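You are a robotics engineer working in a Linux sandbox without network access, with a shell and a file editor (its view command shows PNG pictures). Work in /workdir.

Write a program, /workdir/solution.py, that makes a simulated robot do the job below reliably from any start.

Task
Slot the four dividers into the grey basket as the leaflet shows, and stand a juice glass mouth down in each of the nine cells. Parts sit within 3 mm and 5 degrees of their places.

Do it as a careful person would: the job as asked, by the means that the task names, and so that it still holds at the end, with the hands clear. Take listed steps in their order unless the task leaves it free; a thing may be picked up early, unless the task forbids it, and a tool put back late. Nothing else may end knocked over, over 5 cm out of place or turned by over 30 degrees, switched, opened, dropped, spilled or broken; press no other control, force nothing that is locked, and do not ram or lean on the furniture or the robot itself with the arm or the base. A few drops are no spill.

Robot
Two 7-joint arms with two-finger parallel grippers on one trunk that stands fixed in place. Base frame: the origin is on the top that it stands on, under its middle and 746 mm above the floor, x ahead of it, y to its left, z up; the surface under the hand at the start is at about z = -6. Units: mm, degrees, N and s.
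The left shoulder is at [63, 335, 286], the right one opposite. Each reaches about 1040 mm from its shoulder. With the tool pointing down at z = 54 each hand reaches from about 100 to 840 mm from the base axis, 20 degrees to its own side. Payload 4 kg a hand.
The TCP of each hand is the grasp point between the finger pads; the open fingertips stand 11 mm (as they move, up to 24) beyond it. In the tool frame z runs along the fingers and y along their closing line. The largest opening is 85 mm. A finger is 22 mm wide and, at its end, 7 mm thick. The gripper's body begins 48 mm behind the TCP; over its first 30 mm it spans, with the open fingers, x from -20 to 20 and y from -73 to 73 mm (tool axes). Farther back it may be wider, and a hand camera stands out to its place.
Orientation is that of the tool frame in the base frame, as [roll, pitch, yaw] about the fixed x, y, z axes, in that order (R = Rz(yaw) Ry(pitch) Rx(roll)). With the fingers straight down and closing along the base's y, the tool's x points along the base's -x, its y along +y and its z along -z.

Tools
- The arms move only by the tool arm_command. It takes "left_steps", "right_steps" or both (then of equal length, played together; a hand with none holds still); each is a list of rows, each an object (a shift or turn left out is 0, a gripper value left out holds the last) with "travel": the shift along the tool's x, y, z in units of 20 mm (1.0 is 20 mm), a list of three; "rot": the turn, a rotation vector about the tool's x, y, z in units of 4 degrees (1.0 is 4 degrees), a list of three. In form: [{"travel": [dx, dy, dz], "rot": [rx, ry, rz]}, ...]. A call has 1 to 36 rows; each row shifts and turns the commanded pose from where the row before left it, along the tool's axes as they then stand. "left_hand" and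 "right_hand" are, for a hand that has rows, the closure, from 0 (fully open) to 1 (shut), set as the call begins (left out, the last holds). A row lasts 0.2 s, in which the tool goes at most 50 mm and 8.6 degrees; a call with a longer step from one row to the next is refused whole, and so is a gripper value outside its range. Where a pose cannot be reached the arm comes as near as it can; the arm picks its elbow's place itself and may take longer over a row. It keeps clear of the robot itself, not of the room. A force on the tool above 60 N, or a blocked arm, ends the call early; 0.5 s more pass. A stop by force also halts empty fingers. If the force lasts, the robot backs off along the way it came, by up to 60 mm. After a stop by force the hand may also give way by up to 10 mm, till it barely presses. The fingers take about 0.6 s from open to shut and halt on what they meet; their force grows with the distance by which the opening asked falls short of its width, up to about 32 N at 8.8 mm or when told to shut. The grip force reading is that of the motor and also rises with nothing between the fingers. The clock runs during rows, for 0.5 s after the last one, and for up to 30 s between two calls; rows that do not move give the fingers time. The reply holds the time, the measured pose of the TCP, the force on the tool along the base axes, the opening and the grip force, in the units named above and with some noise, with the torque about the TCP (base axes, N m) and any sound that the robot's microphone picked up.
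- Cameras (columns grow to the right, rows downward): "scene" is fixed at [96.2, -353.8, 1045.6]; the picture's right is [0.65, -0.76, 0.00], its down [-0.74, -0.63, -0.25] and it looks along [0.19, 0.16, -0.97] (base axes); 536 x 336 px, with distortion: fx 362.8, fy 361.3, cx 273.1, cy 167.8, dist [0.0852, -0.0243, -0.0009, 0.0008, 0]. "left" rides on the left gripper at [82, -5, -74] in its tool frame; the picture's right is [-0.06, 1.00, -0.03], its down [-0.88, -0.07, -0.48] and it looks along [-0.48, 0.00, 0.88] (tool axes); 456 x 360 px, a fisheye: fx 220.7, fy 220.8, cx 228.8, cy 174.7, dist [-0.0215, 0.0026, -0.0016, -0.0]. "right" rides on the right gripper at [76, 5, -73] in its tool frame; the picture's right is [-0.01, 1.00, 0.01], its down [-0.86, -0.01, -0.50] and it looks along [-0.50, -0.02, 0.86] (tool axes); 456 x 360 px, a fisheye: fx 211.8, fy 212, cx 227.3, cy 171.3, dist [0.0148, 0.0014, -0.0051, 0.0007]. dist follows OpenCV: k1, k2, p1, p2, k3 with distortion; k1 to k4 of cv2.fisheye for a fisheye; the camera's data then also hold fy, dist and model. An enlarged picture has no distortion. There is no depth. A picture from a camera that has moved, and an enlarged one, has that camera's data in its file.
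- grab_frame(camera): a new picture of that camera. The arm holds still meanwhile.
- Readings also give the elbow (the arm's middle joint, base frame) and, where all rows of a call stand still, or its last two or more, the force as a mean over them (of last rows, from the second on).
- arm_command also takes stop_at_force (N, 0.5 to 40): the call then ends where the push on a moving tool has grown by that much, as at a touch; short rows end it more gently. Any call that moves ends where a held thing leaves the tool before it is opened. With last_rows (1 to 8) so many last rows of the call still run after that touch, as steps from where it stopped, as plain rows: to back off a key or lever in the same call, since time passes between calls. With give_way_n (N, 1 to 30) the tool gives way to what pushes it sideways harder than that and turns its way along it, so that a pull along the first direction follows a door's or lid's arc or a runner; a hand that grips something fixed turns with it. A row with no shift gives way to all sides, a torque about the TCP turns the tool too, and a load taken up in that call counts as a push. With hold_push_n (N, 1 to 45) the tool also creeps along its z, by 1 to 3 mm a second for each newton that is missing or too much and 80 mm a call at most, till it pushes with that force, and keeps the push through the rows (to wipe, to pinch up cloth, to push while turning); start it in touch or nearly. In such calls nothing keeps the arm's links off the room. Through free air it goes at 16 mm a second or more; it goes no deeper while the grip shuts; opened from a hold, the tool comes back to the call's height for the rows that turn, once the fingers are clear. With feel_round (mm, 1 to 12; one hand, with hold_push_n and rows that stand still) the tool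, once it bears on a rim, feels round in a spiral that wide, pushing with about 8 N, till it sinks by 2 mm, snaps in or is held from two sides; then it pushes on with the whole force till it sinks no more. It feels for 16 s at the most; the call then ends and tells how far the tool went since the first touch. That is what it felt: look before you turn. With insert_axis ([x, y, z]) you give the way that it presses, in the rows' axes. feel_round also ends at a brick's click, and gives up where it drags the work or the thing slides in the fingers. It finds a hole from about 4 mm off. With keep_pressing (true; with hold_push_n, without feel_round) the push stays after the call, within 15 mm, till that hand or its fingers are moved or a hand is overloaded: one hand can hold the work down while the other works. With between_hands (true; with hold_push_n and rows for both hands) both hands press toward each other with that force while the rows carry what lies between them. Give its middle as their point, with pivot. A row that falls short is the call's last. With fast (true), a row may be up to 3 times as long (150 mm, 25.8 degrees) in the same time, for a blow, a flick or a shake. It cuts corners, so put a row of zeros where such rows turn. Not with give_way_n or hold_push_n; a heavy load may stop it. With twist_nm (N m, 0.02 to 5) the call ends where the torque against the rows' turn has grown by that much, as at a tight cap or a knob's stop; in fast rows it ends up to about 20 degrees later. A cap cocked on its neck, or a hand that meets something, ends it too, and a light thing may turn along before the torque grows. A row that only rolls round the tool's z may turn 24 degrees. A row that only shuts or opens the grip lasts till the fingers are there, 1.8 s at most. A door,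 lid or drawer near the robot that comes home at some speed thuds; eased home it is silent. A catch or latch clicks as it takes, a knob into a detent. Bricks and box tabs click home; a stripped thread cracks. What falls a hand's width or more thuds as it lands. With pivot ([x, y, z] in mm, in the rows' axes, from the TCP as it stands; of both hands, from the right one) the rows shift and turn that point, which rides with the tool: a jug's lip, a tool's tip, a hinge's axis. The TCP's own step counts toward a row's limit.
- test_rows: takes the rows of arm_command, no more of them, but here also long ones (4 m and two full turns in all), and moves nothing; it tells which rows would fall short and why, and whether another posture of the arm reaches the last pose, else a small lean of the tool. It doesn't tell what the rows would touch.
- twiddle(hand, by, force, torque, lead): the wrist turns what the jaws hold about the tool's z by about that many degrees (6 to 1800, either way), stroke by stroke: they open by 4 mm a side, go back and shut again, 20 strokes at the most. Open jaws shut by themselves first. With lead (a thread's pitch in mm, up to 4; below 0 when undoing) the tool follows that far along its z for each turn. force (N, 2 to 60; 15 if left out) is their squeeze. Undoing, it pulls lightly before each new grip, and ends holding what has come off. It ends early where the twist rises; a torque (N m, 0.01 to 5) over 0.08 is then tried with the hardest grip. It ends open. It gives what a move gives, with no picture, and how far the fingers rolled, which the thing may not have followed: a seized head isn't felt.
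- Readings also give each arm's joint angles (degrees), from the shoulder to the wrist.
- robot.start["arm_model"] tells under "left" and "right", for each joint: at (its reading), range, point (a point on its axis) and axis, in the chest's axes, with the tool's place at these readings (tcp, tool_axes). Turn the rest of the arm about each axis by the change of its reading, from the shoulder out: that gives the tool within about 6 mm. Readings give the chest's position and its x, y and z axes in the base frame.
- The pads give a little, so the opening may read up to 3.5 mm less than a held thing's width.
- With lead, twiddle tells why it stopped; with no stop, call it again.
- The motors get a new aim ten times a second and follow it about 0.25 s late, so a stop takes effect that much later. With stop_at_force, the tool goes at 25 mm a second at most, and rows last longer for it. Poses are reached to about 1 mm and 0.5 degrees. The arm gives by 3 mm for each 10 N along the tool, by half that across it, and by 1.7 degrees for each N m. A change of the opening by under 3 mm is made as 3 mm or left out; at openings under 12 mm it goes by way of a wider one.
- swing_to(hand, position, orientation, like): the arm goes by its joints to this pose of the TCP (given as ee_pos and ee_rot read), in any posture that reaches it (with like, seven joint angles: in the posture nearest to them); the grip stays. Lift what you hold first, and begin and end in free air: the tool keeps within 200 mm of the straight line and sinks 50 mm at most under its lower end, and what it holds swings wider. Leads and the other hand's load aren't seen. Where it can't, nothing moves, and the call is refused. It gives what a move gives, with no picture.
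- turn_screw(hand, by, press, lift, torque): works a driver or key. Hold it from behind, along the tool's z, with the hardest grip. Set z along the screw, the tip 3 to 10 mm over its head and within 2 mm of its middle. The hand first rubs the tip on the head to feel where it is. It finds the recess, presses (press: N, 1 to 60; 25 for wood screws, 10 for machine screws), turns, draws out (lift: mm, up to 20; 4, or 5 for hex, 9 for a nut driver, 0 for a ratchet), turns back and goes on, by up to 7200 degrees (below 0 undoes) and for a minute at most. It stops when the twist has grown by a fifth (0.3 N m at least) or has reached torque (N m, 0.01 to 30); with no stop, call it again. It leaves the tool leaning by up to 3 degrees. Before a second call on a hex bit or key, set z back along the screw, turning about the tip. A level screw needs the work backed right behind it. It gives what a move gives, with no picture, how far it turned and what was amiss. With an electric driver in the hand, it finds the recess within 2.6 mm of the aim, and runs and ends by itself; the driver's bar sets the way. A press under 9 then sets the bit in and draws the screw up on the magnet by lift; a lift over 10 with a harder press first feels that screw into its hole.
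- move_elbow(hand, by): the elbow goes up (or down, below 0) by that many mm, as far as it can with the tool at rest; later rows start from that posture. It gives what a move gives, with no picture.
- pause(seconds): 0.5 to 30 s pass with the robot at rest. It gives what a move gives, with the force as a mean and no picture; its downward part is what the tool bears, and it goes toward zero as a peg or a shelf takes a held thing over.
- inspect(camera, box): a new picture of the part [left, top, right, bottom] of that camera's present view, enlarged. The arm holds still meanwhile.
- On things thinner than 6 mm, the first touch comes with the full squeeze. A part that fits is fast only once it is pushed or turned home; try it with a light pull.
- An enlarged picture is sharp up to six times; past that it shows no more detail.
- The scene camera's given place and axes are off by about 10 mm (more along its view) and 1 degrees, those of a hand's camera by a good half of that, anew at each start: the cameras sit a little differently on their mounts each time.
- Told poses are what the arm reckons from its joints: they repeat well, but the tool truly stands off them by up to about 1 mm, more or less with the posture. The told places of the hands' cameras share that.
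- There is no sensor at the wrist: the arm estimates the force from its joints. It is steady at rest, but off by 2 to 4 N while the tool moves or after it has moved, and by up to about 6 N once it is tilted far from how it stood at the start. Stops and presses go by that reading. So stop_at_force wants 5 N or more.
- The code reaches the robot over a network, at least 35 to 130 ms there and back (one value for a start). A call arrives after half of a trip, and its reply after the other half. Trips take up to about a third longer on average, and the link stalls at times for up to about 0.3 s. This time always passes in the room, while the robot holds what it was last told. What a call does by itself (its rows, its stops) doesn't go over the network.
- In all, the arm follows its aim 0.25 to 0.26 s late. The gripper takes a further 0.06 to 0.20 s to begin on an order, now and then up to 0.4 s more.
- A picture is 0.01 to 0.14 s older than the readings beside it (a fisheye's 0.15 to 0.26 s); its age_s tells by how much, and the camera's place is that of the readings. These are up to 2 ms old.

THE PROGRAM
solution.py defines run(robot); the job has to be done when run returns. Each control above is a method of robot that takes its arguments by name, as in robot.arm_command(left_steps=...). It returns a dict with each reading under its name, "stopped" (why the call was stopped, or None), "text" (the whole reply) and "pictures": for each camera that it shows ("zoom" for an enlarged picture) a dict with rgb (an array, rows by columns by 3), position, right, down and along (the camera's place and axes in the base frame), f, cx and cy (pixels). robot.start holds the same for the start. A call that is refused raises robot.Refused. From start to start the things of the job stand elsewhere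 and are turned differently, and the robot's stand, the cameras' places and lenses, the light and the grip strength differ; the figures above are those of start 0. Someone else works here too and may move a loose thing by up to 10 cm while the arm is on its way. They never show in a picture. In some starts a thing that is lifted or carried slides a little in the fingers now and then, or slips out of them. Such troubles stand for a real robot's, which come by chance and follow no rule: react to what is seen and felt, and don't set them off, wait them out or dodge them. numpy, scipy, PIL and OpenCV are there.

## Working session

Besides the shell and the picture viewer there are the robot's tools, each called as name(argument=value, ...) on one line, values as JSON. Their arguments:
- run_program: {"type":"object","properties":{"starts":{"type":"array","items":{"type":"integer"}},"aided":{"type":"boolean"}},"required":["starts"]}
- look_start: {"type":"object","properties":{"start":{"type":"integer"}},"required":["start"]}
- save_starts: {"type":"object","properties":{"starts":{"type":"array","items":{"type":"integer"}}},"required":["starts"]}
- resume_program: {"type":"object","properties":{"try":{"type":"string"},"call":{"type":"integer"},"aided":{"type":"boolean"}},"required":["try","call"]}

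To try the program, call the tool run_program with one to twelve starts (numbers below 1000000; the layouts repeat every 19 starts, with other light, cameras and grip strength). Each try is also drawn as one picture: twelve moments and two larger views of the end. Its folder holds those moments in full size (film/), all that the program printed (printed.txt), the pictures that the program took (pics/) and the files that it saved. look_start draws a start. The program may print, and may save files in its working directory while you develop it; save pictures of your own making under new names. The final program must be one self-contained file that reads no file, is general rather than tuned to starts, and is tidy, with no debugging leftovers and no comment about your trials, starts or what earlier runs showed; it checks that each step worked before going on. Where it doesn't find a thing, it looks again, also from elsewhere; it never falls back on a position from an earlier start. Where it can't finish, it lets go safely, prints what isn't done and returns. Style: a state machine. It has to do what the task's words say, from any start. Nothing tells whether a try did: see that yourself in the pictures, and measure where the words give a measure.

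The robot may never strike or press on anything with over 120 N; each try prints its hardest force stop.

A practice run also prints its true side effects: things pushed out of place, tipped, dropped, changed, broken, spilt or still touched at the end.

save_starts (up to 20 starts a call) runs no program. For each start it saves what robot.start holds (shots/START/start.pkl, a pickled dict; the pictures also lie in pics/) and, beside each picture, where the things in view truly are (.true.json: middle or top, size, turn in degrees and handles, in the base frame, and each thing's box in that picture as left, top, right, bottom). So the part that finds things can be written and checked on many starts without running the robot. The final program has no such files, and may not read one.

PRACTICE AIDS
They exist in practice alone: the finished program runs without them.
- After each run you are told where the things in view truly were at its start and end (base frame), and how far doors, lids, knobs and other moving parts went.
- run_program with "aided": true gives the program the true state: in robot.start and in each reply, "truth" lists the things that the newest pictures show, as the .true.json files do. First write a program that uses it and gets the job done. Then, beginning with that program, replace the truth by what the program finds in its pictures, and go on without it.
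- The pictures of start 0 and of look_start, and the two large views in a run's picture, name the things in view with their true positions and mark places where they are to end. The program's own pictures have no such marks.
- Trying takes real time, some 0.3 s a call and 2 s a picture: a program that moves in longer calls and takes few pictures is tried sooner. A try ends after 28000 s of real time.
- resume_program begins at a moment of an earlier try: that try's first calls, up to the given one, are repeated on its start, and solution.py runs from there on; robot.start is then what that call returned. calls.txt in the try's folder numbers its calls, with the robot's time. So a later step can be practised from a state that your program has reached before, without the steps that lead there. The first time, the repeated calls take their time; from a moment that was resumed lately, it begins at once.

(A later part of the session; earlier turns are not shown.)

View /tmp/f94.png

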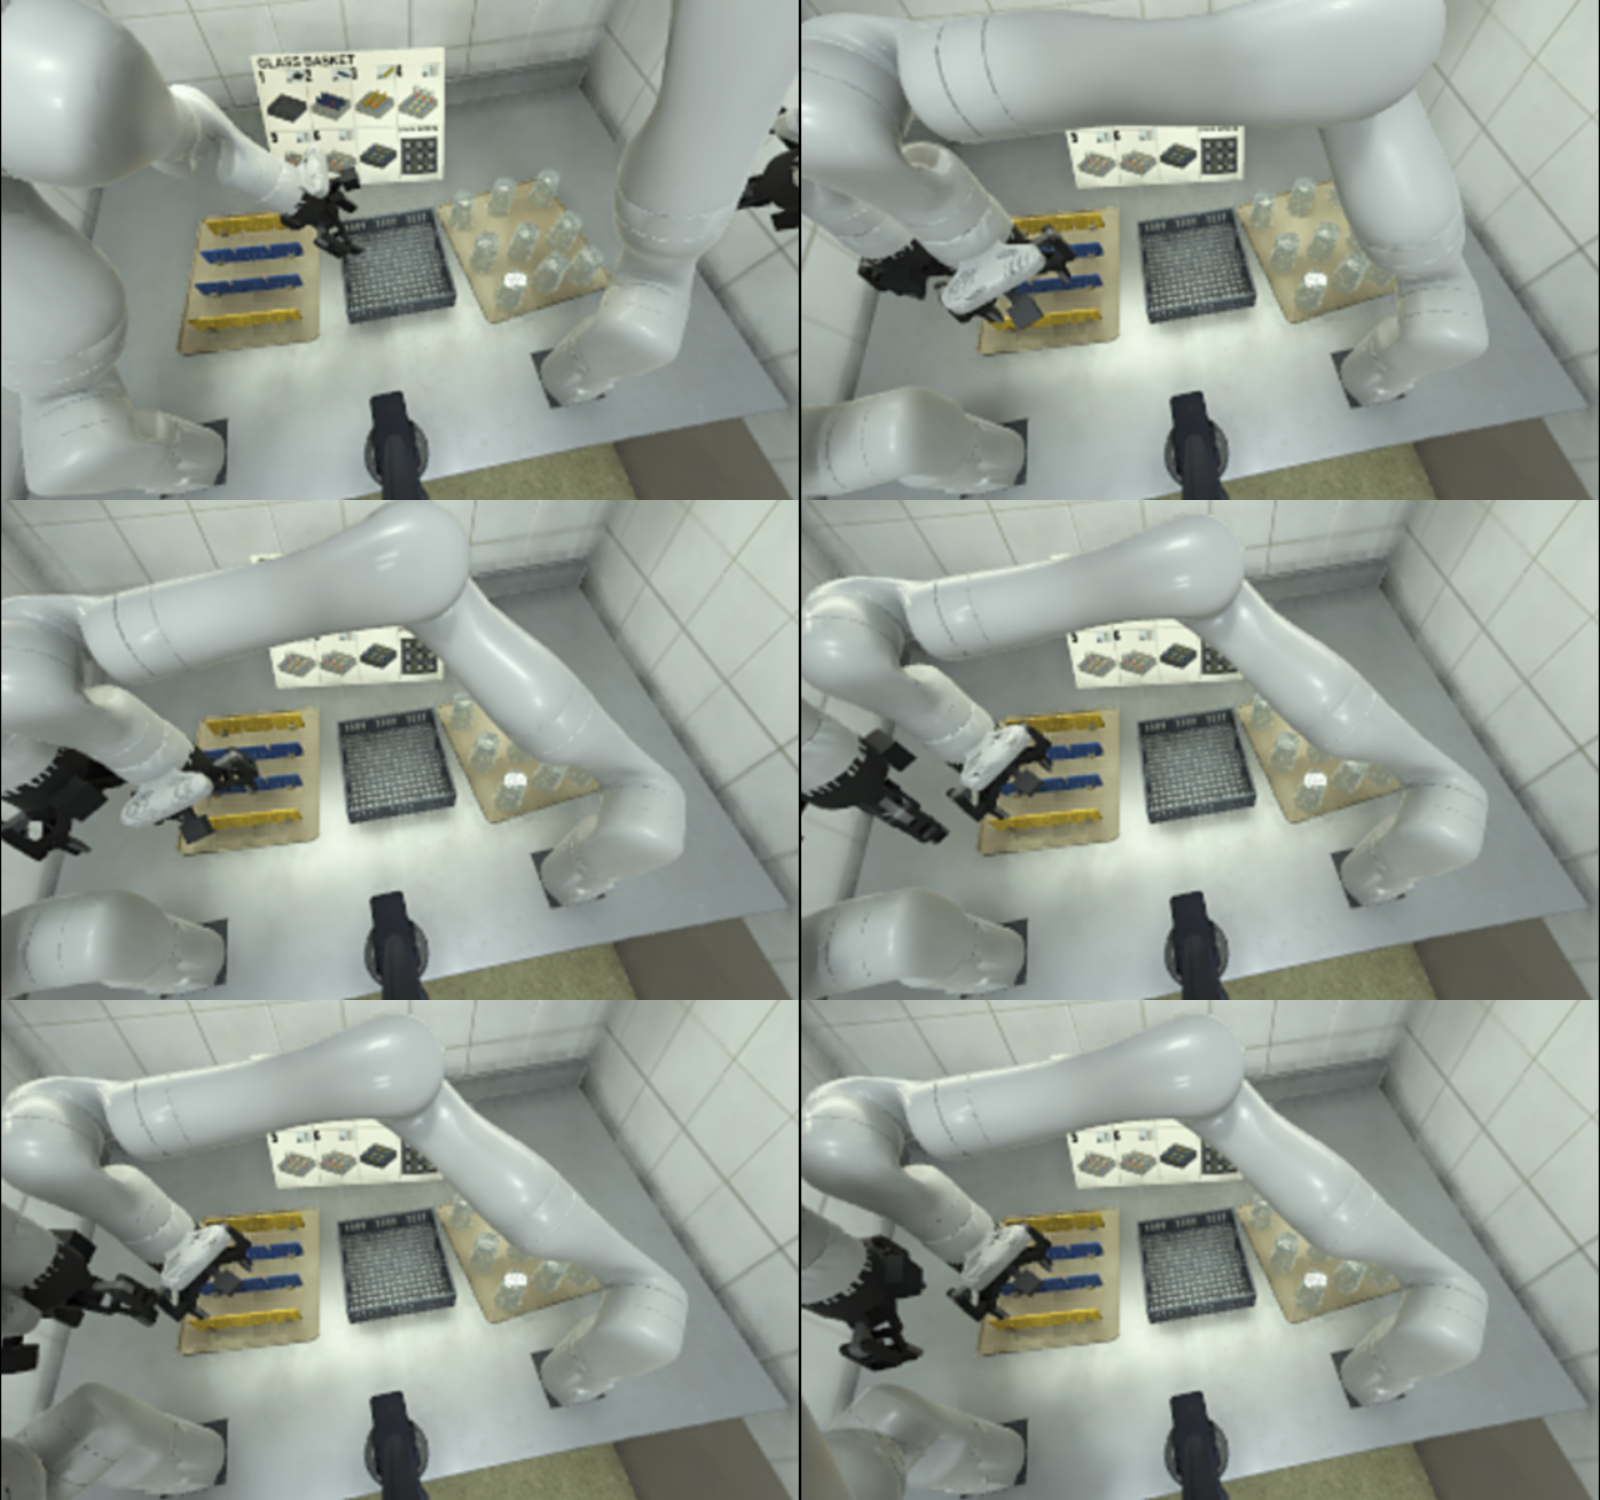

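```bash
cd /workdir && cat parts/40_see.py; cat dev/off.py
```

```text
# ---------------------------------------------------------------- pictures

FIELD_OF_VIEW = 60       # half angle within which a fisheye's picture is usable
PROFILE_STEP = 0.25      # dots between the samples across an outline
FINEST = 0.4             # mm: the shapes of the kit are known no better
SEAT_PLAY = np.array([10, 10, 10, 1, 1, 1])   # of a camera on its bracket: shifts and turns


class Camera:
    """A hand camera, with what was learnt of its seat on the hand and of its colour casts."""

    def __init__(self, arm):
        self.arm = arm
        self.seat = np.zeros(6)
        self.casts = {}

    def look(self, *details):
        """The whole view, and an enlarged one for each set of places in `details` that it shows."""
        robot, side = self.arm.robot, self.arm.side
        self.arm.glide(self.arm.aim)
        views = [View(self, robot.grab_frame(camera=side)["pictures"][side])]
        for places in details:
            pixels = np.clip(views[0].project(places), 0, views[0].open.shape[::-1])
            if np.ptp(pixels, axis=0).min() > 20:
                box = [int(edge) for edge in (*pixels.min(0), *pixels.max(0))]
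                views.append(View(self, robot.inspect(camera=side, box=box)["pictures"]["zoom"]))
        return views

    def move_over(self, place, twists, leans):
        """Take the camera to a place, with the hand twisted outward and leant by any of the given angles."""
        tools = [pointing_down(place, 180 + self.arm.outward * twist, lean) for twist in twists for lean in leans]
        self.arm.reach([tool.shifted(-tool.R @ CAMERA_PLACE) for tool in tools],
                       extra=[abs(lean - leans[0]) for _ in twists for lean in leans])


class View:
    """One picture of a hand camera, as layers: its shade, and warm against cold colour as warmth and tint."""

    def __init__(self, camera, picture):
        axes = np.transpose([picture["right"], picture["down"], picture["along"]])
        self.camera, self.tool = camera, camera.arm.pose
        self.told = Pose(np.array(picture["position"], float), Rotation.from_matrix(axes).as_matrix())
        self.focal = np.array([picture["f"], picture.get("fy", picture["f"])])
        self.centre = np.array([picture["cx"], picture["cy"]]) - 0.25
        self.fisheye = picture.get("model") == "fisheye"
        self.lens = [*picture["dist"][3::-1], 1.0] if self.fisheye else None
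        colours = cv2.GaussianBlur(np.float32(picture["rgb"]), (0, 0), 0.6) + 12
        self.open = self.unhidden(camera.arm, colours.shape[1::-1])
        self.shade = colours.mean(2)
        warm, cold = colours @ np.float32([2 / 3, 1 / 3, 0]), colours[..., 2]
        if self.fisheye not in camera.casts:
            camera.casts[self.fisheye] = np.median((warm / cold)[self.open])
        cold = cold * camera.casts[self.fisheye]
        self.warmth, self.tint = np.log(warm / cold), warm - cold

    def grain(self):
        """Per pixel, the cosine and sine of twice the direction across edges, damped where there is only noise."""
        dy, dx = np.gradient([self.shade, self.tint], axis=(1, 2))
        xx, yy, xy = (cv2.GaussianBlur(a.sum(0), (0, 0), 0.9) for a in (dx * dx, dy * dy, dx * dy))
        return np.array([xx - yy, 2 * xy]) / (xx + yy + 2 * np.percentile((xx + yy)[self.open], 30) + 0.1)

    @property
    def pose(self):
        return self.told.nudged(self.camera.seat)

    def project(self, points, pose=None):
        local = (pose or self.pose).inverse() @ points
        angle = np.minimum(np.arctan2(length(local[..., :2]), local[..., 2]), 1.3)
        radius = angle * np.polyval(self.lens, angle ** 2) if self.fisheye else np.tan(angle)
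        return self.centre + self.focal * unit(local[..., :2]) * radius[..., None]

    def unhidden(self, arm, size):
        """The pixels that show neither this hand nor the other arm."""
        flat = (np.indices(size).T - self.centre) / self.focal
        radius = length(flat)[..., None]
        angle = radius / np.polyval(self.lens, np.minimum(radius, 1.2) ** 2) if self.fisheye else np.arctan(radius)
        rays = np.concatenate([unit(flat) * np.sin(angle), np.cos(angle)], 2)
        hidden = np.degrees(angle[..., 0]) > FIELD_OF_VIEW
        eye = self.tool.inverse() @ self.pose
        tool_rays = rays @ eye.R.T
        for x in (-13, -4, 5, 15):
            _, y, z = np.moveaxis(eye.p + tool_rays * (x - eye.p[0]) / np.minimum(tool_rays[..., :1], -1e-3), 2, 0)
            beside, behind = abs(y) - arm.width / 2, fingertip(arm.width) + 3 - z
            inner = -2.5 - arm.width / WIDE_OPEN * np.maximum(behind - 45, 0)
            outer = 12 + 2.5 * np.maximum(behind - 26, 0)
            hidden |= (behind > 0) & (beside > inner) & (beside < outer) | (z < -49)
        centres, radii, _ = arm.other.balls(arm.other.joints[None])
        for centre, radius in zip(self.pose.inverse() @ centres[0], radii + 10):
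            hidden |= rays @ centre > np.sqrt(max(centre @ centre - radius ** 2, 0))
        return ~hidden

    def sample(self, layer, pixels):
        """A layer's values at the pixels; zero outside the picture."""
        return ndimage.map_coordinates(np.float32(layer), [pixels[..., 1], pixels[..., 0]], order=1)

    def contrast(self, layer, pixels):
        """The slope of a layer along profiles, as a share of the brightness about there."""
        brightness = ndimage.maximum_filter1d(self.sample(self.shade, pixels), int(12 / PROFILE_STEP))
        return slope(self.sample(layer, pixels)) / (brightness + 10)

    def crossing(self, pixels, ways):
        """From 1 where an edge runs across the given ways at the pixels, to -1 where one runs along them."""
        x, y = np.moveaxis(unit(ways), -1, 0)
        cosine, sine = (self.sample(layer, pixels) for layer in self.grain)
        return cosine * (x * x - y * y) + sine * 2 * x * y

    def shows(self, pixels):
        return self.sample(self.open, pixels) > 0.99


# ---------------------------------------------------------------- the kit

def saturate(strength, half):
    strength = np.maximum(strength, 0)
    return strength / (strength + half)


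def slope(profiles):
    return np.gradient(ndimage.gaussian_filter1d(profiles, 0.5 / PROFILE_STEP), PROFILE_STEP, axis=1)


def hold(kind, lean, depth, back=0.0):
    """The tool's pose in a thing's frame, with the fingers reaching `depth` down, `back` from its middle."""
    tips = pointing_down([lean * depth / 90 - back, 0, FINGER_WIDTH / 2 * np.sin(np.radians(lean)) - depth], 0, lean)
    return tips.shifted(-fingertip(kind.width) * tips.R[:, 2])


class Kind(ABC):
    """The shape and looks of a kind of thing. Its frame lies in the middle of its top, with z up."""
    name: str
    half: float       # of its length
    height: float
    faint: float      # the weakest edge that counts

    @abstractmethod
    def details(self, pose):
        """The sets of places that are worth enlarging, that on the camera's side first."""

    @abstractmethod
    def outline(self, eye):
        """Points of the outline as seen from `eye`, the directions along it, and those out of the thing."""

    @abstractmethod
    def likeness(self, trace, pixels):
        """How much each sample of profiles that run outward looks like the outline."""

    @abstractmethod
    def gap(self, points):
        """How far points in the thing's frame are beside or above it."""

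    def edges(self, view, pixels):
        """How strong an edge of this kind is at each sample of profiles that run outward."""
        return np.hypot(view.contrast(view.shade, pixels), view.contrast(view.tint, pixels))


class Part(Kind):
    """A kind of thing that goes into the basket."""
    width: float          # between the fingers
    widths: tuple         # the least and the most that the grip may read when it holds one
    opening: float        # of the fingers as they go round it
    holds: list           # the ways to grip it, each with its awkwardness
    turns: tuple          # about z, that leave it alike
    balls: np.ndarray     # that cover it
    snags: tuple          # the heights over its seat at which it may catch
    loose_span: tuple     # the shifts and turns within which it is looked for on the tray ...
    seated_span: tuple    # ... and in its slot
    leeway: tuple         # how far it may sit off its place, along x, y and z


class Basket(Kind):
    name = "basket"
    faint = 0.02

    def __init__(self, scale):
        self.scale, self.half, self.height, self.wall = scale, 100 * scale, 54 * scale, 5 * scale

    def details(self, pose):
        return [corners(pose, self.half + 10)]

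    def outline(self, eye):
        outward = np.repeat([heading(yaw) for yaw in (0, 90, 180, 270)], 30, 0)
        along = np.cross(UP, outward)
        points = self.half * (outward + along * np.tile(np.linspace(-0.92, 0.92, 30), 4)[:, None])
        from_outside = ((eye - points) * outward).sum(1, keepdims=True) > -self.wall
        return points - self.wall * outward * from_outside, along, outward

    def likeness(self, trace, pixels):
        """The rim shows as two edges, a wall's thickness apart, with none beyond them. The far one is its outline."""
        view = trace.view
        wall = unit(pixels[:, -1:] - pixels[:, :1]) * (self.wall * trace.px_per_mm)[:, None, None]
        from_outside = (abs(trace.points).max(1) < self.half - 1)[:, None, None]
        pixels = pixels + from_outside * wall
        inner, outer, beyond = (view.contrast(view.shade, pixels + k * wall) for k in (-1, 0, 1))
        outer = abs(outer) + np.maximum(view.contrast(view.tint, pixels), 0)
        return 0.6 * saturate(inner, 0.03) + 0.4 * (saturate(outer, 0.03) - saturate(abs(beyond), 0.03))

    def gap(self, points):
        return np.maximum(abs(points[..., :2]).max(-1) - self.half, points[..., 2])


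class Divider(Part):
    """A plate along x. Its colour sets in at the first of `warmths` and is certain at the second."""
    faint = 0.025
    widths = (1.6, 7)
    opening = 22
    turns = (0, 180)
    loose_span = (10, 6, 4, 0, 0, 3)
    seated_span = (1.5, 6, 5, 0, 0, 3)
    leeway = (np.inf, 2.8, 4.5)

    def __init__(self, name, scale, warmths, notched_below):
        self.name, self.warmths = name, warmths
        self.half, self.width, self.height = 94 * scale, 2.8 * scale, 48 * scale
        self.chamfer = 0 if notched_below else 2 * scale
        self.snags = (self.height, self.height / 2) if notched_below else (self.height,)
        self.balls = scale * np.array([[x, 0, -24, 26] for x in (-75, -25, 25, 75)])
        self.holds = [(abs(lean - 12) / 2, hold(self, lean, 24)) for lean in (0, 12, 24, 33, 42)]
        self.holds += [(19 + lean / 2, hold(self, lean, 24, 63 * scale)) for lean in (24, 33, 42)]

    def details(self, pose):
        return [corners(pose @ level([x, 0, 0]), 22, self.height) for x in (self.half - 8, 8 - self.half)]

    def colour(self, warmth):
        return np.clip((warmth - self.warmths[0]) / (self.warmths[1] - self.warmths[0]), 0, 1)

    def outline(self, eye):
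        halves, axes, pieces = np.array([self.half, self.width / 2, self.height / 2]), np.eye(3), []
        for along, count in enumerate((24, 8, 6)):
            across = np.delete(axes, along, 0)
            for signs in itertools.product((-1, 1), repeat=2):
                faces = across * np.array(signs)[:, None]
                middle = faces.sum(0) * (halves - self.chamfer * UP * (along == 1)) - UP * halves
                if np.prod(faces @ (eye - middle)) < 0:
                    spread = np.linspace(-1, 1, count + 2)[1:-1, None] * axes[along] * (halves - 0.5)
                    pieces.append(np.broadcast_arrays(middle + spread, axes[along], faces.sum(0)))
        return np.concatenate(pieces, 1)

    def edges(self, view, pixels):
        colour = self.colour(view.sample(view.warmth, pixels))
        ends = ndimage.morphological_gradient(colour, (1, int(4 / PROFILE_STEP) + 1))
        return -np.sign(self.warmths[1]) * view.contrast(view.tint, pixels) * ends

    def likeness(self, trace, pixels):
        return saturate(self.edges(trace.view, pixels), 0.06)

    def gap(self, points):
        return np.maximum((abs(points[..., :2]) - [self.half, self.width / 2]).max(-1), points[..., 2])


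class Glass(Part):
    """A tapered glass that stands on its mouth."""
    name = "juice glass"
    faint = 0.01
    turns = tuple(np.arange(0, 360, 22.5))
    snags = ()
    loose_span = (7, 7, 5, 0, 0, 0)
    seated_span = (6, 6, 3, 0, 0, 0)
    leeway = (1.9, 1.9, np.inf)

    def __init__(self, scale):
        self.top, self.half, self.height = 21 * scale, 26 * scale, 79 * scale
        self.taper = (self.half - self.top) / self.height
        self.width = 45 * scale
        self.opening, self.widths = self.width + 13, (self.width - 7, self.width + 5)
        self.balls = scale * np.array([[0, 0, -20, 27], [0, 0, -55, 27]])
        self.holds = [(0.6 * lean, hold(self, lean, 32 * scale - 7)) for lean in (0, 12, 24, 34)]

    def details(self, pose):
        return [corners(pose, self.half + 10, self.height)]

    def outline(self, eye):
        toward = np.arctan2(eye[1], eye[0])
        facing = np.arccos(np.clip((self.top - self.taper * eye[2]) / max(length(eye[:2]), 1e-6), -1, 1))
        around = np.linspace(-np.pi, np.pi, 40, endpoint=False) + np.pi / 40
        near = abs(around) < facing
        base, mouth = around[near != (eye[2] > 0)], around[near == (eye[2] > -self.height)]
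        flank = np.linspace(0, self.height, int(min(30 * length(eye[:2]) / length(eye), 14) * np.sin(facing)) + 2)[1:-1]
        around = toward + np.concatenate([base, mouth, np.repeat([-facing, facing], len(flank))])
        depths = np.concatenate([np.zeros(len(base)), np.full(len(mouth), self.height), flank, flank])[:, None]
        outward = np.column_stack([np.cos(around), np.sin(around), 0 * around])
        ends = np.select([depths == 0, depths == self.height], [1, -1]) * UP
        along = np.where(ends.any(1, keepdims=True), np.cross(UP, outward), UP - self.taper * outward)
        return outward * (self.top + self.taper * depths) - UP * depths, along, outward + ends

    def likeness(self, trace, pixels):
        """Glass is faint, so what counts is that an edge runs the right way."""
        edges = self.edges(trace.view, pixels)
        crest = edges / (ndimage.maximum_filter1d(edges, int(5 / PROFILE_STEP)) + 1e-6)
        return crest * trace.view.crossing(pixels, pixels[:, -1:] - pixels[:, :1])

    def gap(self, points):
        return np.maximum(length(points[..., :2]) - self.top + self.taper * points[..., 2], points[..., 2])


class FallenGlass(Glass):
    """A glass that lies on its side, with its frame's x pointing down. Only holds that slant can stand it up."""
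    turns = (0,)
    loose_span = (5, 7, 7, 6, 5, 0)

    def __init__(self, scale):
        super().__init__(scale)
        tools = [pointing_down([0, 0, -24 * scale], 180 * (lean < 0), lean)
                 for lean in (58, 66, 90, 112, -50, -90, -112)]
        self.holds = [(0, tool.shifted((9 - fingertip(self.width)) * tool.R[:, 2])) for tool in tools]

    def lying(self, middle, yaw):
        """Its frame when its base points toward `yaw`."""
        return level(middle, yaw).nudged([self.height / 2, 0, 0, 0, 90, 0])


# ---------------------------------------------------------------- matching outlines

class Trace:
    """The part of a thing's outline that one view shows, with profiles across it.

    Offsets from the outline count in dots: pixels, or in a close view as many as make up `FINEST` mm.
    """

    def __init__(self, kind, pose, view):
        self.kind, self.view, eye = kind, view, view.pose
        points, along, outward = kind.outline(pose.inverse() @ eye.p)
        pixels, ahead, beyond = view.project(pose @ np.array([points, points + along, points + outward]), eye)
        normals = unit(ahead - pixels) @ [[0, -1], [1, 0]]
        growth = ((beyond - pixels) * normals).sum(1)
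        shown = view.shows(pixels)
        self.share = shown.mean()
        self.dot = max(1.0, FINEST * view.focal[0] / length(pose.p - eye.p))
        self.points, self.pixels, self.px_per_mm = points[shown], pixels[shown], abs(growth[shown])
        self.normals = (normals * np.sign(growth)[:, None])[shown]

    def profiles(self, reach):
        offsets = self.dot * np.arange(-reach, reach + PROFILE_STEP / 2, PROFILE_STEP)
        return self.pixels[:, None] + self.normals[:, None] * offsets[:, None]

    def offsets(self, places, eye=None):
        """How far outward the outline's points show when they are at these places."""
        return ((self.view.project(places, eye) - self.pixels) * self.normals).sum(-1) / self.dot

    def nearest_edges(self, reach):
        """Per point, the offset of the strongest edge within reach; NaN where there is none."""
        strength = self.kind.edges(self.view, self.profiles(reach + 1))[:, 4:-4]
        best = np.clip(strength.argmax(1), 1, strength.shape[1] - 2)
        before, peak, after = (strength[np.arange(len(best)), best + k] for k in (-1, 0, 1))
        fine = best + (after - before) / np.maximum(4 * peak - 2 * before - 2 * after, 1e-9)
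        found = (peak > self.kind.faint) & (peak >= np.maximum(before, after))
        return np.where(found, fine * PROFILE_STEP - reach, np.nan)


@dataclass(frozen=True)
class Thing:
    """A thing as it was seen: how well its outline fits (0 to 1), and how many outlines' worth was in view."""
    kind: Kind
    pose: Pose
    fit: float = 0.0
    shown: float = 0.0

    def gap(self, points):
        return self.kind.gap(self.pose.inverse() @ points)


def scan(kind, pose, views, span, near=None):
    """The best of a grid of poses within `span` (shifts and turns in the thing's frame) of `pose`.

    The pictures are read along profiles through the outline at `near`, if that is given.
    """
    traces = [trace for trace in (Trace(kind, near or pose, view) for view in views) if len(trace.points)]
    if not traces:
        return Thing(kind, pose)
    moves = np.diag(span)[np.flatnonzero(span)]
    moved = [pose, *(pose.nudged(move / 10) for move in moves)]
    offsets = np.hstack([trace.offsets(np.array([m @ trace.points for m in moved])) for trace in traces])
    effects = 10 * (offsets[1:] - offsets[0])
    reach = np.ceil((abs(offsets[0]) + abs(effects).sum(0)).max()) + 2
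    likeness = np.vstack([kind.likeness(trace, trace.profiles(reach)) for trace in traces])
    counts = np.ceil(abs(effects).max(1) / 0.8)
    coarseness = max(1, (np.prod(2 * counts + 1) / 1e5) ** (1 / len(moves)))
    counts = np.ceil(counts / coarseness)
    likeness = ndimage.maximum_filter1d(likeness, 2 * int((0.8 * coarseness - 0.5) / PROFILE_STEP) + 1)
    grid = np.stack(np.meshgrid(*(np.arange(-n, n + 1) / n for n in counts)), -1).reshape(-1, len(moves))
    scores = -0.005 * (grid ** 2).sum(1)
    for batch in np.array_split(np.arange(len(grid)), len(grid) // 1000 + 1):
        columns = np.rint((offsets[0] + grid[batch] @ effects + reach) / PROFILE_STEP).astype(int)
        scores[batch] += likeness[np.arange(len(likeness)), columns].mean(1)
    return Thing(kind, pose.nudged(grid[scores.argmax()] @ moves), scores.max(), sum(trace.share for trace in traces))


def match(kind, pose, views, span):
    """Fit a thing's outline to the views, within about `span` of `pose`."""
    span = np.array(span, float)
    moves = np.diag(span / 4)[np.flatnonzero(span)]
    pose = scan(kind, pose, views, span, near=scan(kind, pose, views, span).pose).pose
    pose = scan(kind, pose, views, span / 4).pose
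    traces = [trace for trace in (Trace(kind, pose, view) for view in views) if len(trace.points)]
    if not traces:
        return Thing(kind, pose)
    edges = np.concatenate([trace.nearest_edges(2) for trace in traces])
    eyes = [trace.view.pose for trace in traces]

    def misses(x):
        moved = pose.nudged(x @ moves)
        offsets = np.concatenate([trace.offsets(moved @ trace.points, eye) for trace, eye in zip(traces, eyes)])
        return np.concatenate([x / 4, (offsets - edges)[np.isfinite(edges)]])

    best = least_squares(misses, np.zeros(len(moves)), bounds=(-1, 1), loss="cauchy", f_scale=0.5, xtol=1e-3, ftol=1e-4)
    fit = (abs(best.fun[len(moves):]) < 1).sum() / len(edges)
    return Thing(kind, pose.nudged(best.x @ moves), fit, sum(trace.share for trace in traces))
import os;os.environ['OMP_NUM_THREADS']=os.environ['OPENBLAS_NUM_THREADS']='1'
import sys,pickle,glob,time;sys.path+=['.','dev']
from mont import mont
exec(compile(''.join(open(f).read() for f in sorted(glob.glob('parts/[1-5]*.py'))),'solution.py','exec'))
cv2.setNumThreads(1)
np.set_printoptions(suppress=True,precision=1,linewidth=200)
class Rb: pass
class Run:
    def __init__(s,d):
        s.d=d;D=s.D=pickle.load(open(d+'/log.pkl','rb'));s.L=D['log'];r=Rb();r.start=D['start'];s.J=Job(r)
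        s.A={a.side:a for a in s.J.arms};s.C={a.side:c for a,c in s.J.cameras.items()}
        s.name=d.split('/')[-1].replace('_start','_')
        if 'seats' in D:
            for k,c in s.C.items(): c.seat=D['seats'][k];c.casts=dict(D['casts'][k])
            s.scale=D['scale'];s.M=D['match'];s.rescale(s.scale)
            for m in s.M:
                for k in('pose','got','basket'): m[k]=Pose(*m[k])
    def rescale(s,sc): s.scale=sc;s.slots=leaflet(sc);s.K={x.kind.name:x.kind for x in s.slots};s.K['basket']=Basket(sc)
    def ix(s,tag,side=None): return [i for i,l in enumerate(s.L) if l['tag']==tag and side in(None,l['side']) and not l['zoom']]
    def view(s,i):
        l=s.L[i]
        for a in s.A.values(): a.read({**l['read'],'text':''})
        v=View(s.C[l['side']],l['pic']);v.rgb=l['pic']['rgb'];v.ix=i
        while s.L[i]['zoom']: i-=1
        v.truth=s.L[i]['truth'] or [];return v
    def shot(s,i):
        V=[s.view(i)]
        while i+len(V)<len(s.L) and s.L[i+len(V)]['zoom']: V.append(s.view(i+len(V)))
        return V
    def ms(s,tag,kind): return [m for m in s.M if m['tag']==tag and kind in m['kind']]
    def views(s,m): return [s.view(i) for i in m['views']]
def true(v,name): return [level([*t['centre'][:2],t['foot_top_z'][1]],t['yaw']) for t in v.truth if t['name']==name and t['tilt'] in(0,1,179,180)]
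def nearest(v,name,p): return min(true(v,name),key=lambda b:length(b.p-p),default=None)
def runs(*ps): return (Run(d) for p in ps for d in sorted(glob.glob('runs/'+p)) if os.path.exists(d+'/log.pkl'))
def draw(v,things,z=1,mask=True):
    im=v.rgb.copy()
    if mask: im[v.open^ndimage.binary_erosion(v.open)]=(0,160,0)
    im=cv2.resize(im,None,fx=z,fy=z,interpolation=cv2.INTER_CUBIC)
    for t in things:
        for p in Trace(t.kind,t.pose,v).pixels: cv2.circle(im,tuple(np.rint(((p+.5)*z-.5)*8).astype(int)),8,(255,0,0),-1,cv2.LINE_AA,3)
    return im
```

```bash
cd /workdir && cat dev/dbg2.py; echo ------; cat dev/mkres.py; echo -----; cat dev/fake.py; echo ----; cat dev/rp.py | head -60
```

```text
np.set_printoptions(suppress=True,precision=1,linewidth=200)
import resource as _rs,pickle,time as _t,sys as _s
LOG=[];MATCH=[]
class Spy:
    def __init__(s,robot): s.r=robot;s.start=robot.start;s.Refused=robot.Refused;s.last=robot.start;s.f=open('trace.txt','w');s.n=0;s.tag='';s.truth=[]
    def __getattr__(s,name):
        def call(**kw):
            s.n+=1
            side=kw.get('hand') or kw.get('camera') or ('left' if 'left_steps' in kw else 'right')
            try: r=getattr(s.r,name)(**kw)
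            except s.Refused as e:
                print(s.n,name,side,'REFUSED',e,np.array(kw.get('position',0)),np.array(kw.get('like',0)),file=s.f,flush=True);raise
            extra=[l[:110] for l in r['text'].split('\n') if not l.startswith(('left_','right_','time','chest','left joints','right joints','head pan','stops so far','taken','hardest'))]
            if 'time' in r:
                s.last=r
                print(s.n,name[:5],side,'t',r['time'],np.array(r[side+'_ee_pos']),np.array(r[side+'_ee_rot']),'F',np.array(r[side+'_ft_force']),'w',r[side+'_grip_width'],*(['dq',np.abs(np.array(r[side+'_joint angles'])-kw['like']).max().round(),np.array(r[side+'_joint angles']).round().astype(int),np.array(r[side+'_elbow']).round().astype(int)] if name=='swing_to' else ['T',(np.array(r[side+'_ft_torque'])*100).astype(int)]),*extra,file=s.f,flush=True)
            elif r['pictures']:
                s.truth=r.get('truth') or (s.truth if name=='inspect' else [])
                LOG.append(dict(n=s.n,tag=s.tag,side=side,zoom=name=='inspect',read={k:v for k,v in s.last.items() if k.startswith(('left_','right_','time'))},pic=list(r['pictures'].values())[0],truth=r.get('truth')))
                print(s.n,'pic',len(LOG)-1,file=s.f,flush=True)
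            else: print(s.n,name,side,*extra,file=s.f,flush=True)
            return r
        return call
def note(*a): print('   #',*a,file=SPY.f,flush=True)
_vi=View.__init__
def _v(s,*a): _vi(s,*a);s.ix=len(LOG)-1
View.__init__=_v
def _true(th,T):
    nm='glass basket' if th.kind.name=='basket' else th.kind.name
    P=[level([*t['centre'][:2],t['foot_top_z'][1]],t['yaw']) for t in T or [] if t['name']==nm]
    if not P: return ''
    b=min(P,key=lambda b:length(b.p-th.pose.p));return 'err %s %.1f'%((th.pose.p-b.p)@th.pose.R,0 if 'juice' in nm else wrap(th.pose.yaw-b.yaw,90))
_match=match
def match(kind,pose,views,span,*a,**k):
    th=_match(kind,pose,views,span,*a,**k);who=_s._getframe(1).f_code.co_name
    if who not in('relocate','calibrate','find_glasses','find_dividers','find','<listcomp>'):
        note('MATCH',SPY.tag,who,kind.name.replace(' ','_'),'d',pose.inverse()@th.pose.p,Rotation.from_matrix(pose.R.T@th.pose.R).as_rotvec(degrees=True),'fit %.2f shown %.1f'%(th.fit,th.shown),_true(th,LOG[views[0].ix]['truth']))
        MATCH.append(dict(tag=SPY.tag,who=who,kind=kind.name,pose=(pose.p,pose.R),got=(th.pose.p,th.pose.R),fit=th.fit,views=[v.ix for v in views],span=list(span),basket=(JOB.basket.pose.p,JOB.basket.pose.R),slot=[x.name for x in JOB.slots].index(JOB.slot.name) if JOB.slot else None))
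    return th
def _wrap(name):
    f=getattr(Job,name)
    def g(s):
        SPY.tag=name;note('STATE',name,s.slot and s.slot.name,'cpu %.0f mem %d'%(_t.process_time(),_rs.getrusage(0).ru_maxrss//1000))
        try: r=f(s)
        except Trouble as e: note('TROUBLE',name,e,'high',s.seat and s.hold and round(s.arm.pose.p[2]-(s.basket.pose@s.seat@s.hold).p[2],1));print('call',SPY.n,end=' ');raise
        if name=='calibrate':
            note('CAL scale %.3f fit %.2f'%(s.basket.kind.scale,s.basket.fit),[t['size'][0]/200 for t in SPY.truth if t['name']=='glass basket'],_true(s.basket,SPY.truth),*[c.seat for c in s.cameras.values()],'trays',*s.unsearched[:2])
        if name=='align' and INJECT: x,p=INJECT.pop(0);s.hold=level([x,0,0]).nudged([0,0,-12,0,p,0]).nudged([0,0,12,0,0,0])@s.hold;note('INJECT',x,p)
        if name=='verify' and not s.slot.filled: note('DOUBT',s.slot.name);print('doubt',end=' ')
        if name=='inspect' and any(s.in_basket(t.pose.p) for t in s.loose): note('REDO',[x.name for x in s.slots if x.tries and not x.filled]);print('redo',end=' ')
        if name=='search': note('LOOSE',len(s.loose),*['%s %s f%.2f;'%(t.kind.name[0],t.pose.p.round().astype(int),t.fit) for t in s.loose])
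        if name=='approach': note('PLAN',s.arm.side,s.part.pose.p,round(s.part.pose.yaw),'lean',round(np.degrees(np.arcsin(s.hold.R[2,0]))),s.hold.p)
        return r
    setattr(Job,name,g)
for _x in State:
    if _x.name!='DONE': _wrap(_x.name.lower())
INJECT=[]
_lg=Job.let_go
def _l(s):
    if SPY.tag=='insert': t=s.basket.pose@s.seat;note('SEAT',s.slot.name.replace(' ','_'),(s.arm.pose.p-(t@s.hold).p)@t.R)
    _lg(s)
Job.let_go=_l
def run(robot):
    global SPY,JOB
    SPY=Spy(robot);JOB=Job(SPY)
    try:
        JOB.run()
        if EXTRA: EXTRA(JOB)
    finally: pickle.dump(dict(start=robot.start,log=LOG,match=MATCH,seats={a.side:c.seat for a,c in JOB.cameras.items()},casts={a.side:c.casts for a,c in JOB.cameras.items()},scale=JOB.basket and JOB.basket.kind.scale),open('log.pkl','wb'))
def EXTRA(j):
    a=j.arm;SPY.tag='leaflet';B=j.basket.pose.p
    try:
        a.reach([pointing_down([max(B[0]-60,230),B[1],260],180,-20)]);j.cameras[a].look(corners(level([B[0]+290,B[1],260]),190,260))
    except Trouble as e: pass
------
# mkres.py RUN NFILLED [python lines]: builds solution.py that resumes with the state of RUN
from off import *
import base64
r=next(runs(sys.argv[1]));B=r.M[-1]['basket'];G=[m['got'].p for m in r.ms('confirm','juice')]
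S=dict(start={k:v for k,v in r.D['start'].items() if k not in('pictures','truth','text')},seats=r.D['seats'],casts=r.D['casts'],scale=r.scale,B=(B.p,B.R),G=G,D=[m['got'].p for m in r.ms('confirm','divider')])
os.system('./mk.sh')
open('solution.py','a').write('''
import base64
_S=pickle.loads(base64.b64decode(%r));EXTRA=None
_ji=Job.__init__
def _j(s,robot):
    robot.start={**_S['start'],**robot.start};robot.last=robot.start;_ji(s,robot)
Job.__init__=_j
def _sv(s):
    for a,c in s.cameras.items(): c.seat=_S['seats'][a.side];c.casts=_S['casts'][a.side]
    s.basket=Thing(Basket(_S['scale']),Pose(*_S['B']));s.room.middle=s.basket.pose.p;s.slots=leaflet(_S['scale']);s.glass_spots=list(_S['G'])
    for x in s.slots[:%s]: x.filled=True;x.tries=1
    s.arm=min(s.arms,key=lambda a:a.pose.p[2]);s.unsearched=[np.mean(_S['G'],0)]*2
    %s
    return State.CHOOSE
Job.survey=_sv
'''%(base64.b64encode(pickle.dumps(S)),sys.argv[2],';'.join(sys.argv[3:]) or 'pass'))
-----
"""offline kinematic stand-in: python3 dev/fake.py solution.py starts..."""
import sys,pickle,json,time,os
import numpy as np
from scipy.spatial.transform import Rotation
class Refused(Exception): pass
class Fake:
    Refused=Refused
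    def __init__(s,n,ns):
        s.start=pickle.load(open(f'/workdir/shots/{n}/start.pkl','rb'));th={}
        for c in ['scene','right','left']:
            for t in json.load(open(f'/workdir/shots/{n}/pics/000_{c}.true.json'))['things']: th[(t['name'],tuple(t['centre']))]=t
        s.T=list(th.values());s.start['truth']=json.loads(json.dumps(s.T));s.ns=ns
        s.k={a:ns['Kinematics'](s.start,a) for a in('left','right')};s.q={a:np.array(s.start[a+'_joint angles']) for a in s.k};s.w={a:85 for a in s.k};s.t=0;s.held={}
        s.aim={a:s.pose(a) for a in s.k}
    def pose(s,a): _,_,p,R=s.k[a].forward(s.q[a][None]);return s.ns['Pose'](p[0],R[0])
    def reply(s,stopped=None):
        r=dict(time=round(s.t,1),stopped=stopped,text=stopped or '',pictures={})
        for a in s.k:
            P=s.pose(a);r.update({a+'_ee_pos':P.p,a+'_ee_rot':Rotation.from_matrix(P.R).as_euler('xyz',degrees=True),a+'_joint angles':s.q[a],a+'_ft_force':[0,0,0],a+'_ft_torque':[0,0,0],a+'_grip_width':s.w[a],a+'_elbow':s.k[a].forward(s.q[a][None])[0][0,3]})
            if a in s.held:
                t,rel=s.held[a];X=P@rel;t['centre']=list(X.p);t['yaw']=X.yaw;t['foot_top_z']=[X.p[2]-t['size'][2]/2,X.p[2]+t['size'][2]/2]
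        return r
    def swing_to(s,hand,position,orientation,like):
        s.t+=1+np.abs(s.q[hand]-like).max()/20;s.q[hand]=np.array(like);s.aim[hand]=s.ns['Pose'](np.array(position),Rotation.from_euler('xyz',orientation,degrees=True).as_matrix());return s.reply()
    def play(s,a,rows):
        P,q=s.aim[a],s.q[a]
        for r in rows:
            P=P.nudged(np.r_[np.array(r.get('travel',[0,0,0]))*20,np.array(r.get('rot',[0,0,0]))*4]);qq,ok=s.k[a].solve(q[None],P.p[None],P.R[None]);q=qq[0]
            if not ok[0] or s.k[a].slack(q).min()<0: return P,q,False
        return P,q,True
    def test_rows(s,**kw):
        a='left' if 'left_steps' in kw else 'right';return dict(text='ok' if s.play(a,kw[a+'_steps'])[2] else 'would fall short',pictures={})
    def arm_command(s,**kw):
        a='left' if 'left_steps' in kw else 'right';s.aim[a],s.q[a],ok=s.play(a,kw[a+'_steps']);s.t+=.6+.2*len(kw[a+'_steps'])
        if a+'_hand' in kw:
            s.w[a]=85*(1-kw[a+'_hand']);s.held.pop(a,None)
            if s.w[a]<1:
                P=s.pose(a);t=min((t for t in s.T if t['name'].split()[1] in('divider','glass')),key=lambda t:np.linalg.norm(np.maximum(abs(s.ns['level'](t['centre'],t['yaw']).inverse()@(P@[0,0,20]))-np.array(t['size'])/2,0)))
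                s.held[a]=t,P.inverse()@s.ns['level'](t['centre'],t['yaw']);s.w[a]=min(t['size'][1],44)
        return s.reply(None if ok else 'out of reach')
    def grab_frame(s,camera,box=None): return dict(text='',pictures={camera:{}},truth=json.loads(json.dumps(s.T)))
    inspect=grab_frame
if __name__=='__main__':
    src=open(sys.argv[1]).read();os.makedirs('/tmp/fk',exist_ok=True);os.chdir('/tmp/fk')
    for n in sys.argv[2:]:
        ns={'__name__':'sol'};sys.modules['sol']=type(sys)('sol');exec(compile(src,'solution.py','exec'),ns);f=Fake(int(n),ns);t=time.time();ns['run'](f);print('== layout',n,'sim',round(f.t),'cpu',round(time.time()-t),flush=True);os.system(f'cp trace.txt trace{n}.txt')
----
# rp.py tag kind verbose runs...
from off import *
tag,kind,verb=sys.argv[1:4];A=[]
for r in runs(*sys.argv[4:]):
    E=[]
    for m in r.ms(tag,kind):
        V=r.views(m);th=match(r.K[m["kind"]],m["pose"],[v for v in V if not v.fisheye],m['span']);b=nearest(V[0],'glass basket' if kind=='basket' else m['kind'],th.pose.p)
        if b is None: continue
        e=[*((th.pose.p-b.p)@th.pose.R),0 if 'juice' in kind else wrap(th.pose.yaw-b.yaw,90),100*th.fit];E.append(e)
        if verb=='1': print('  ',m['views'][0],np.array(e),'d',m['pose'].inverse()@th.pose.p)
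    if E: print(r.name,len(E),'mean',np.mean(E,0),'std',np.std(E,0),'minfit %d'%np.min(E,0)[4])
```

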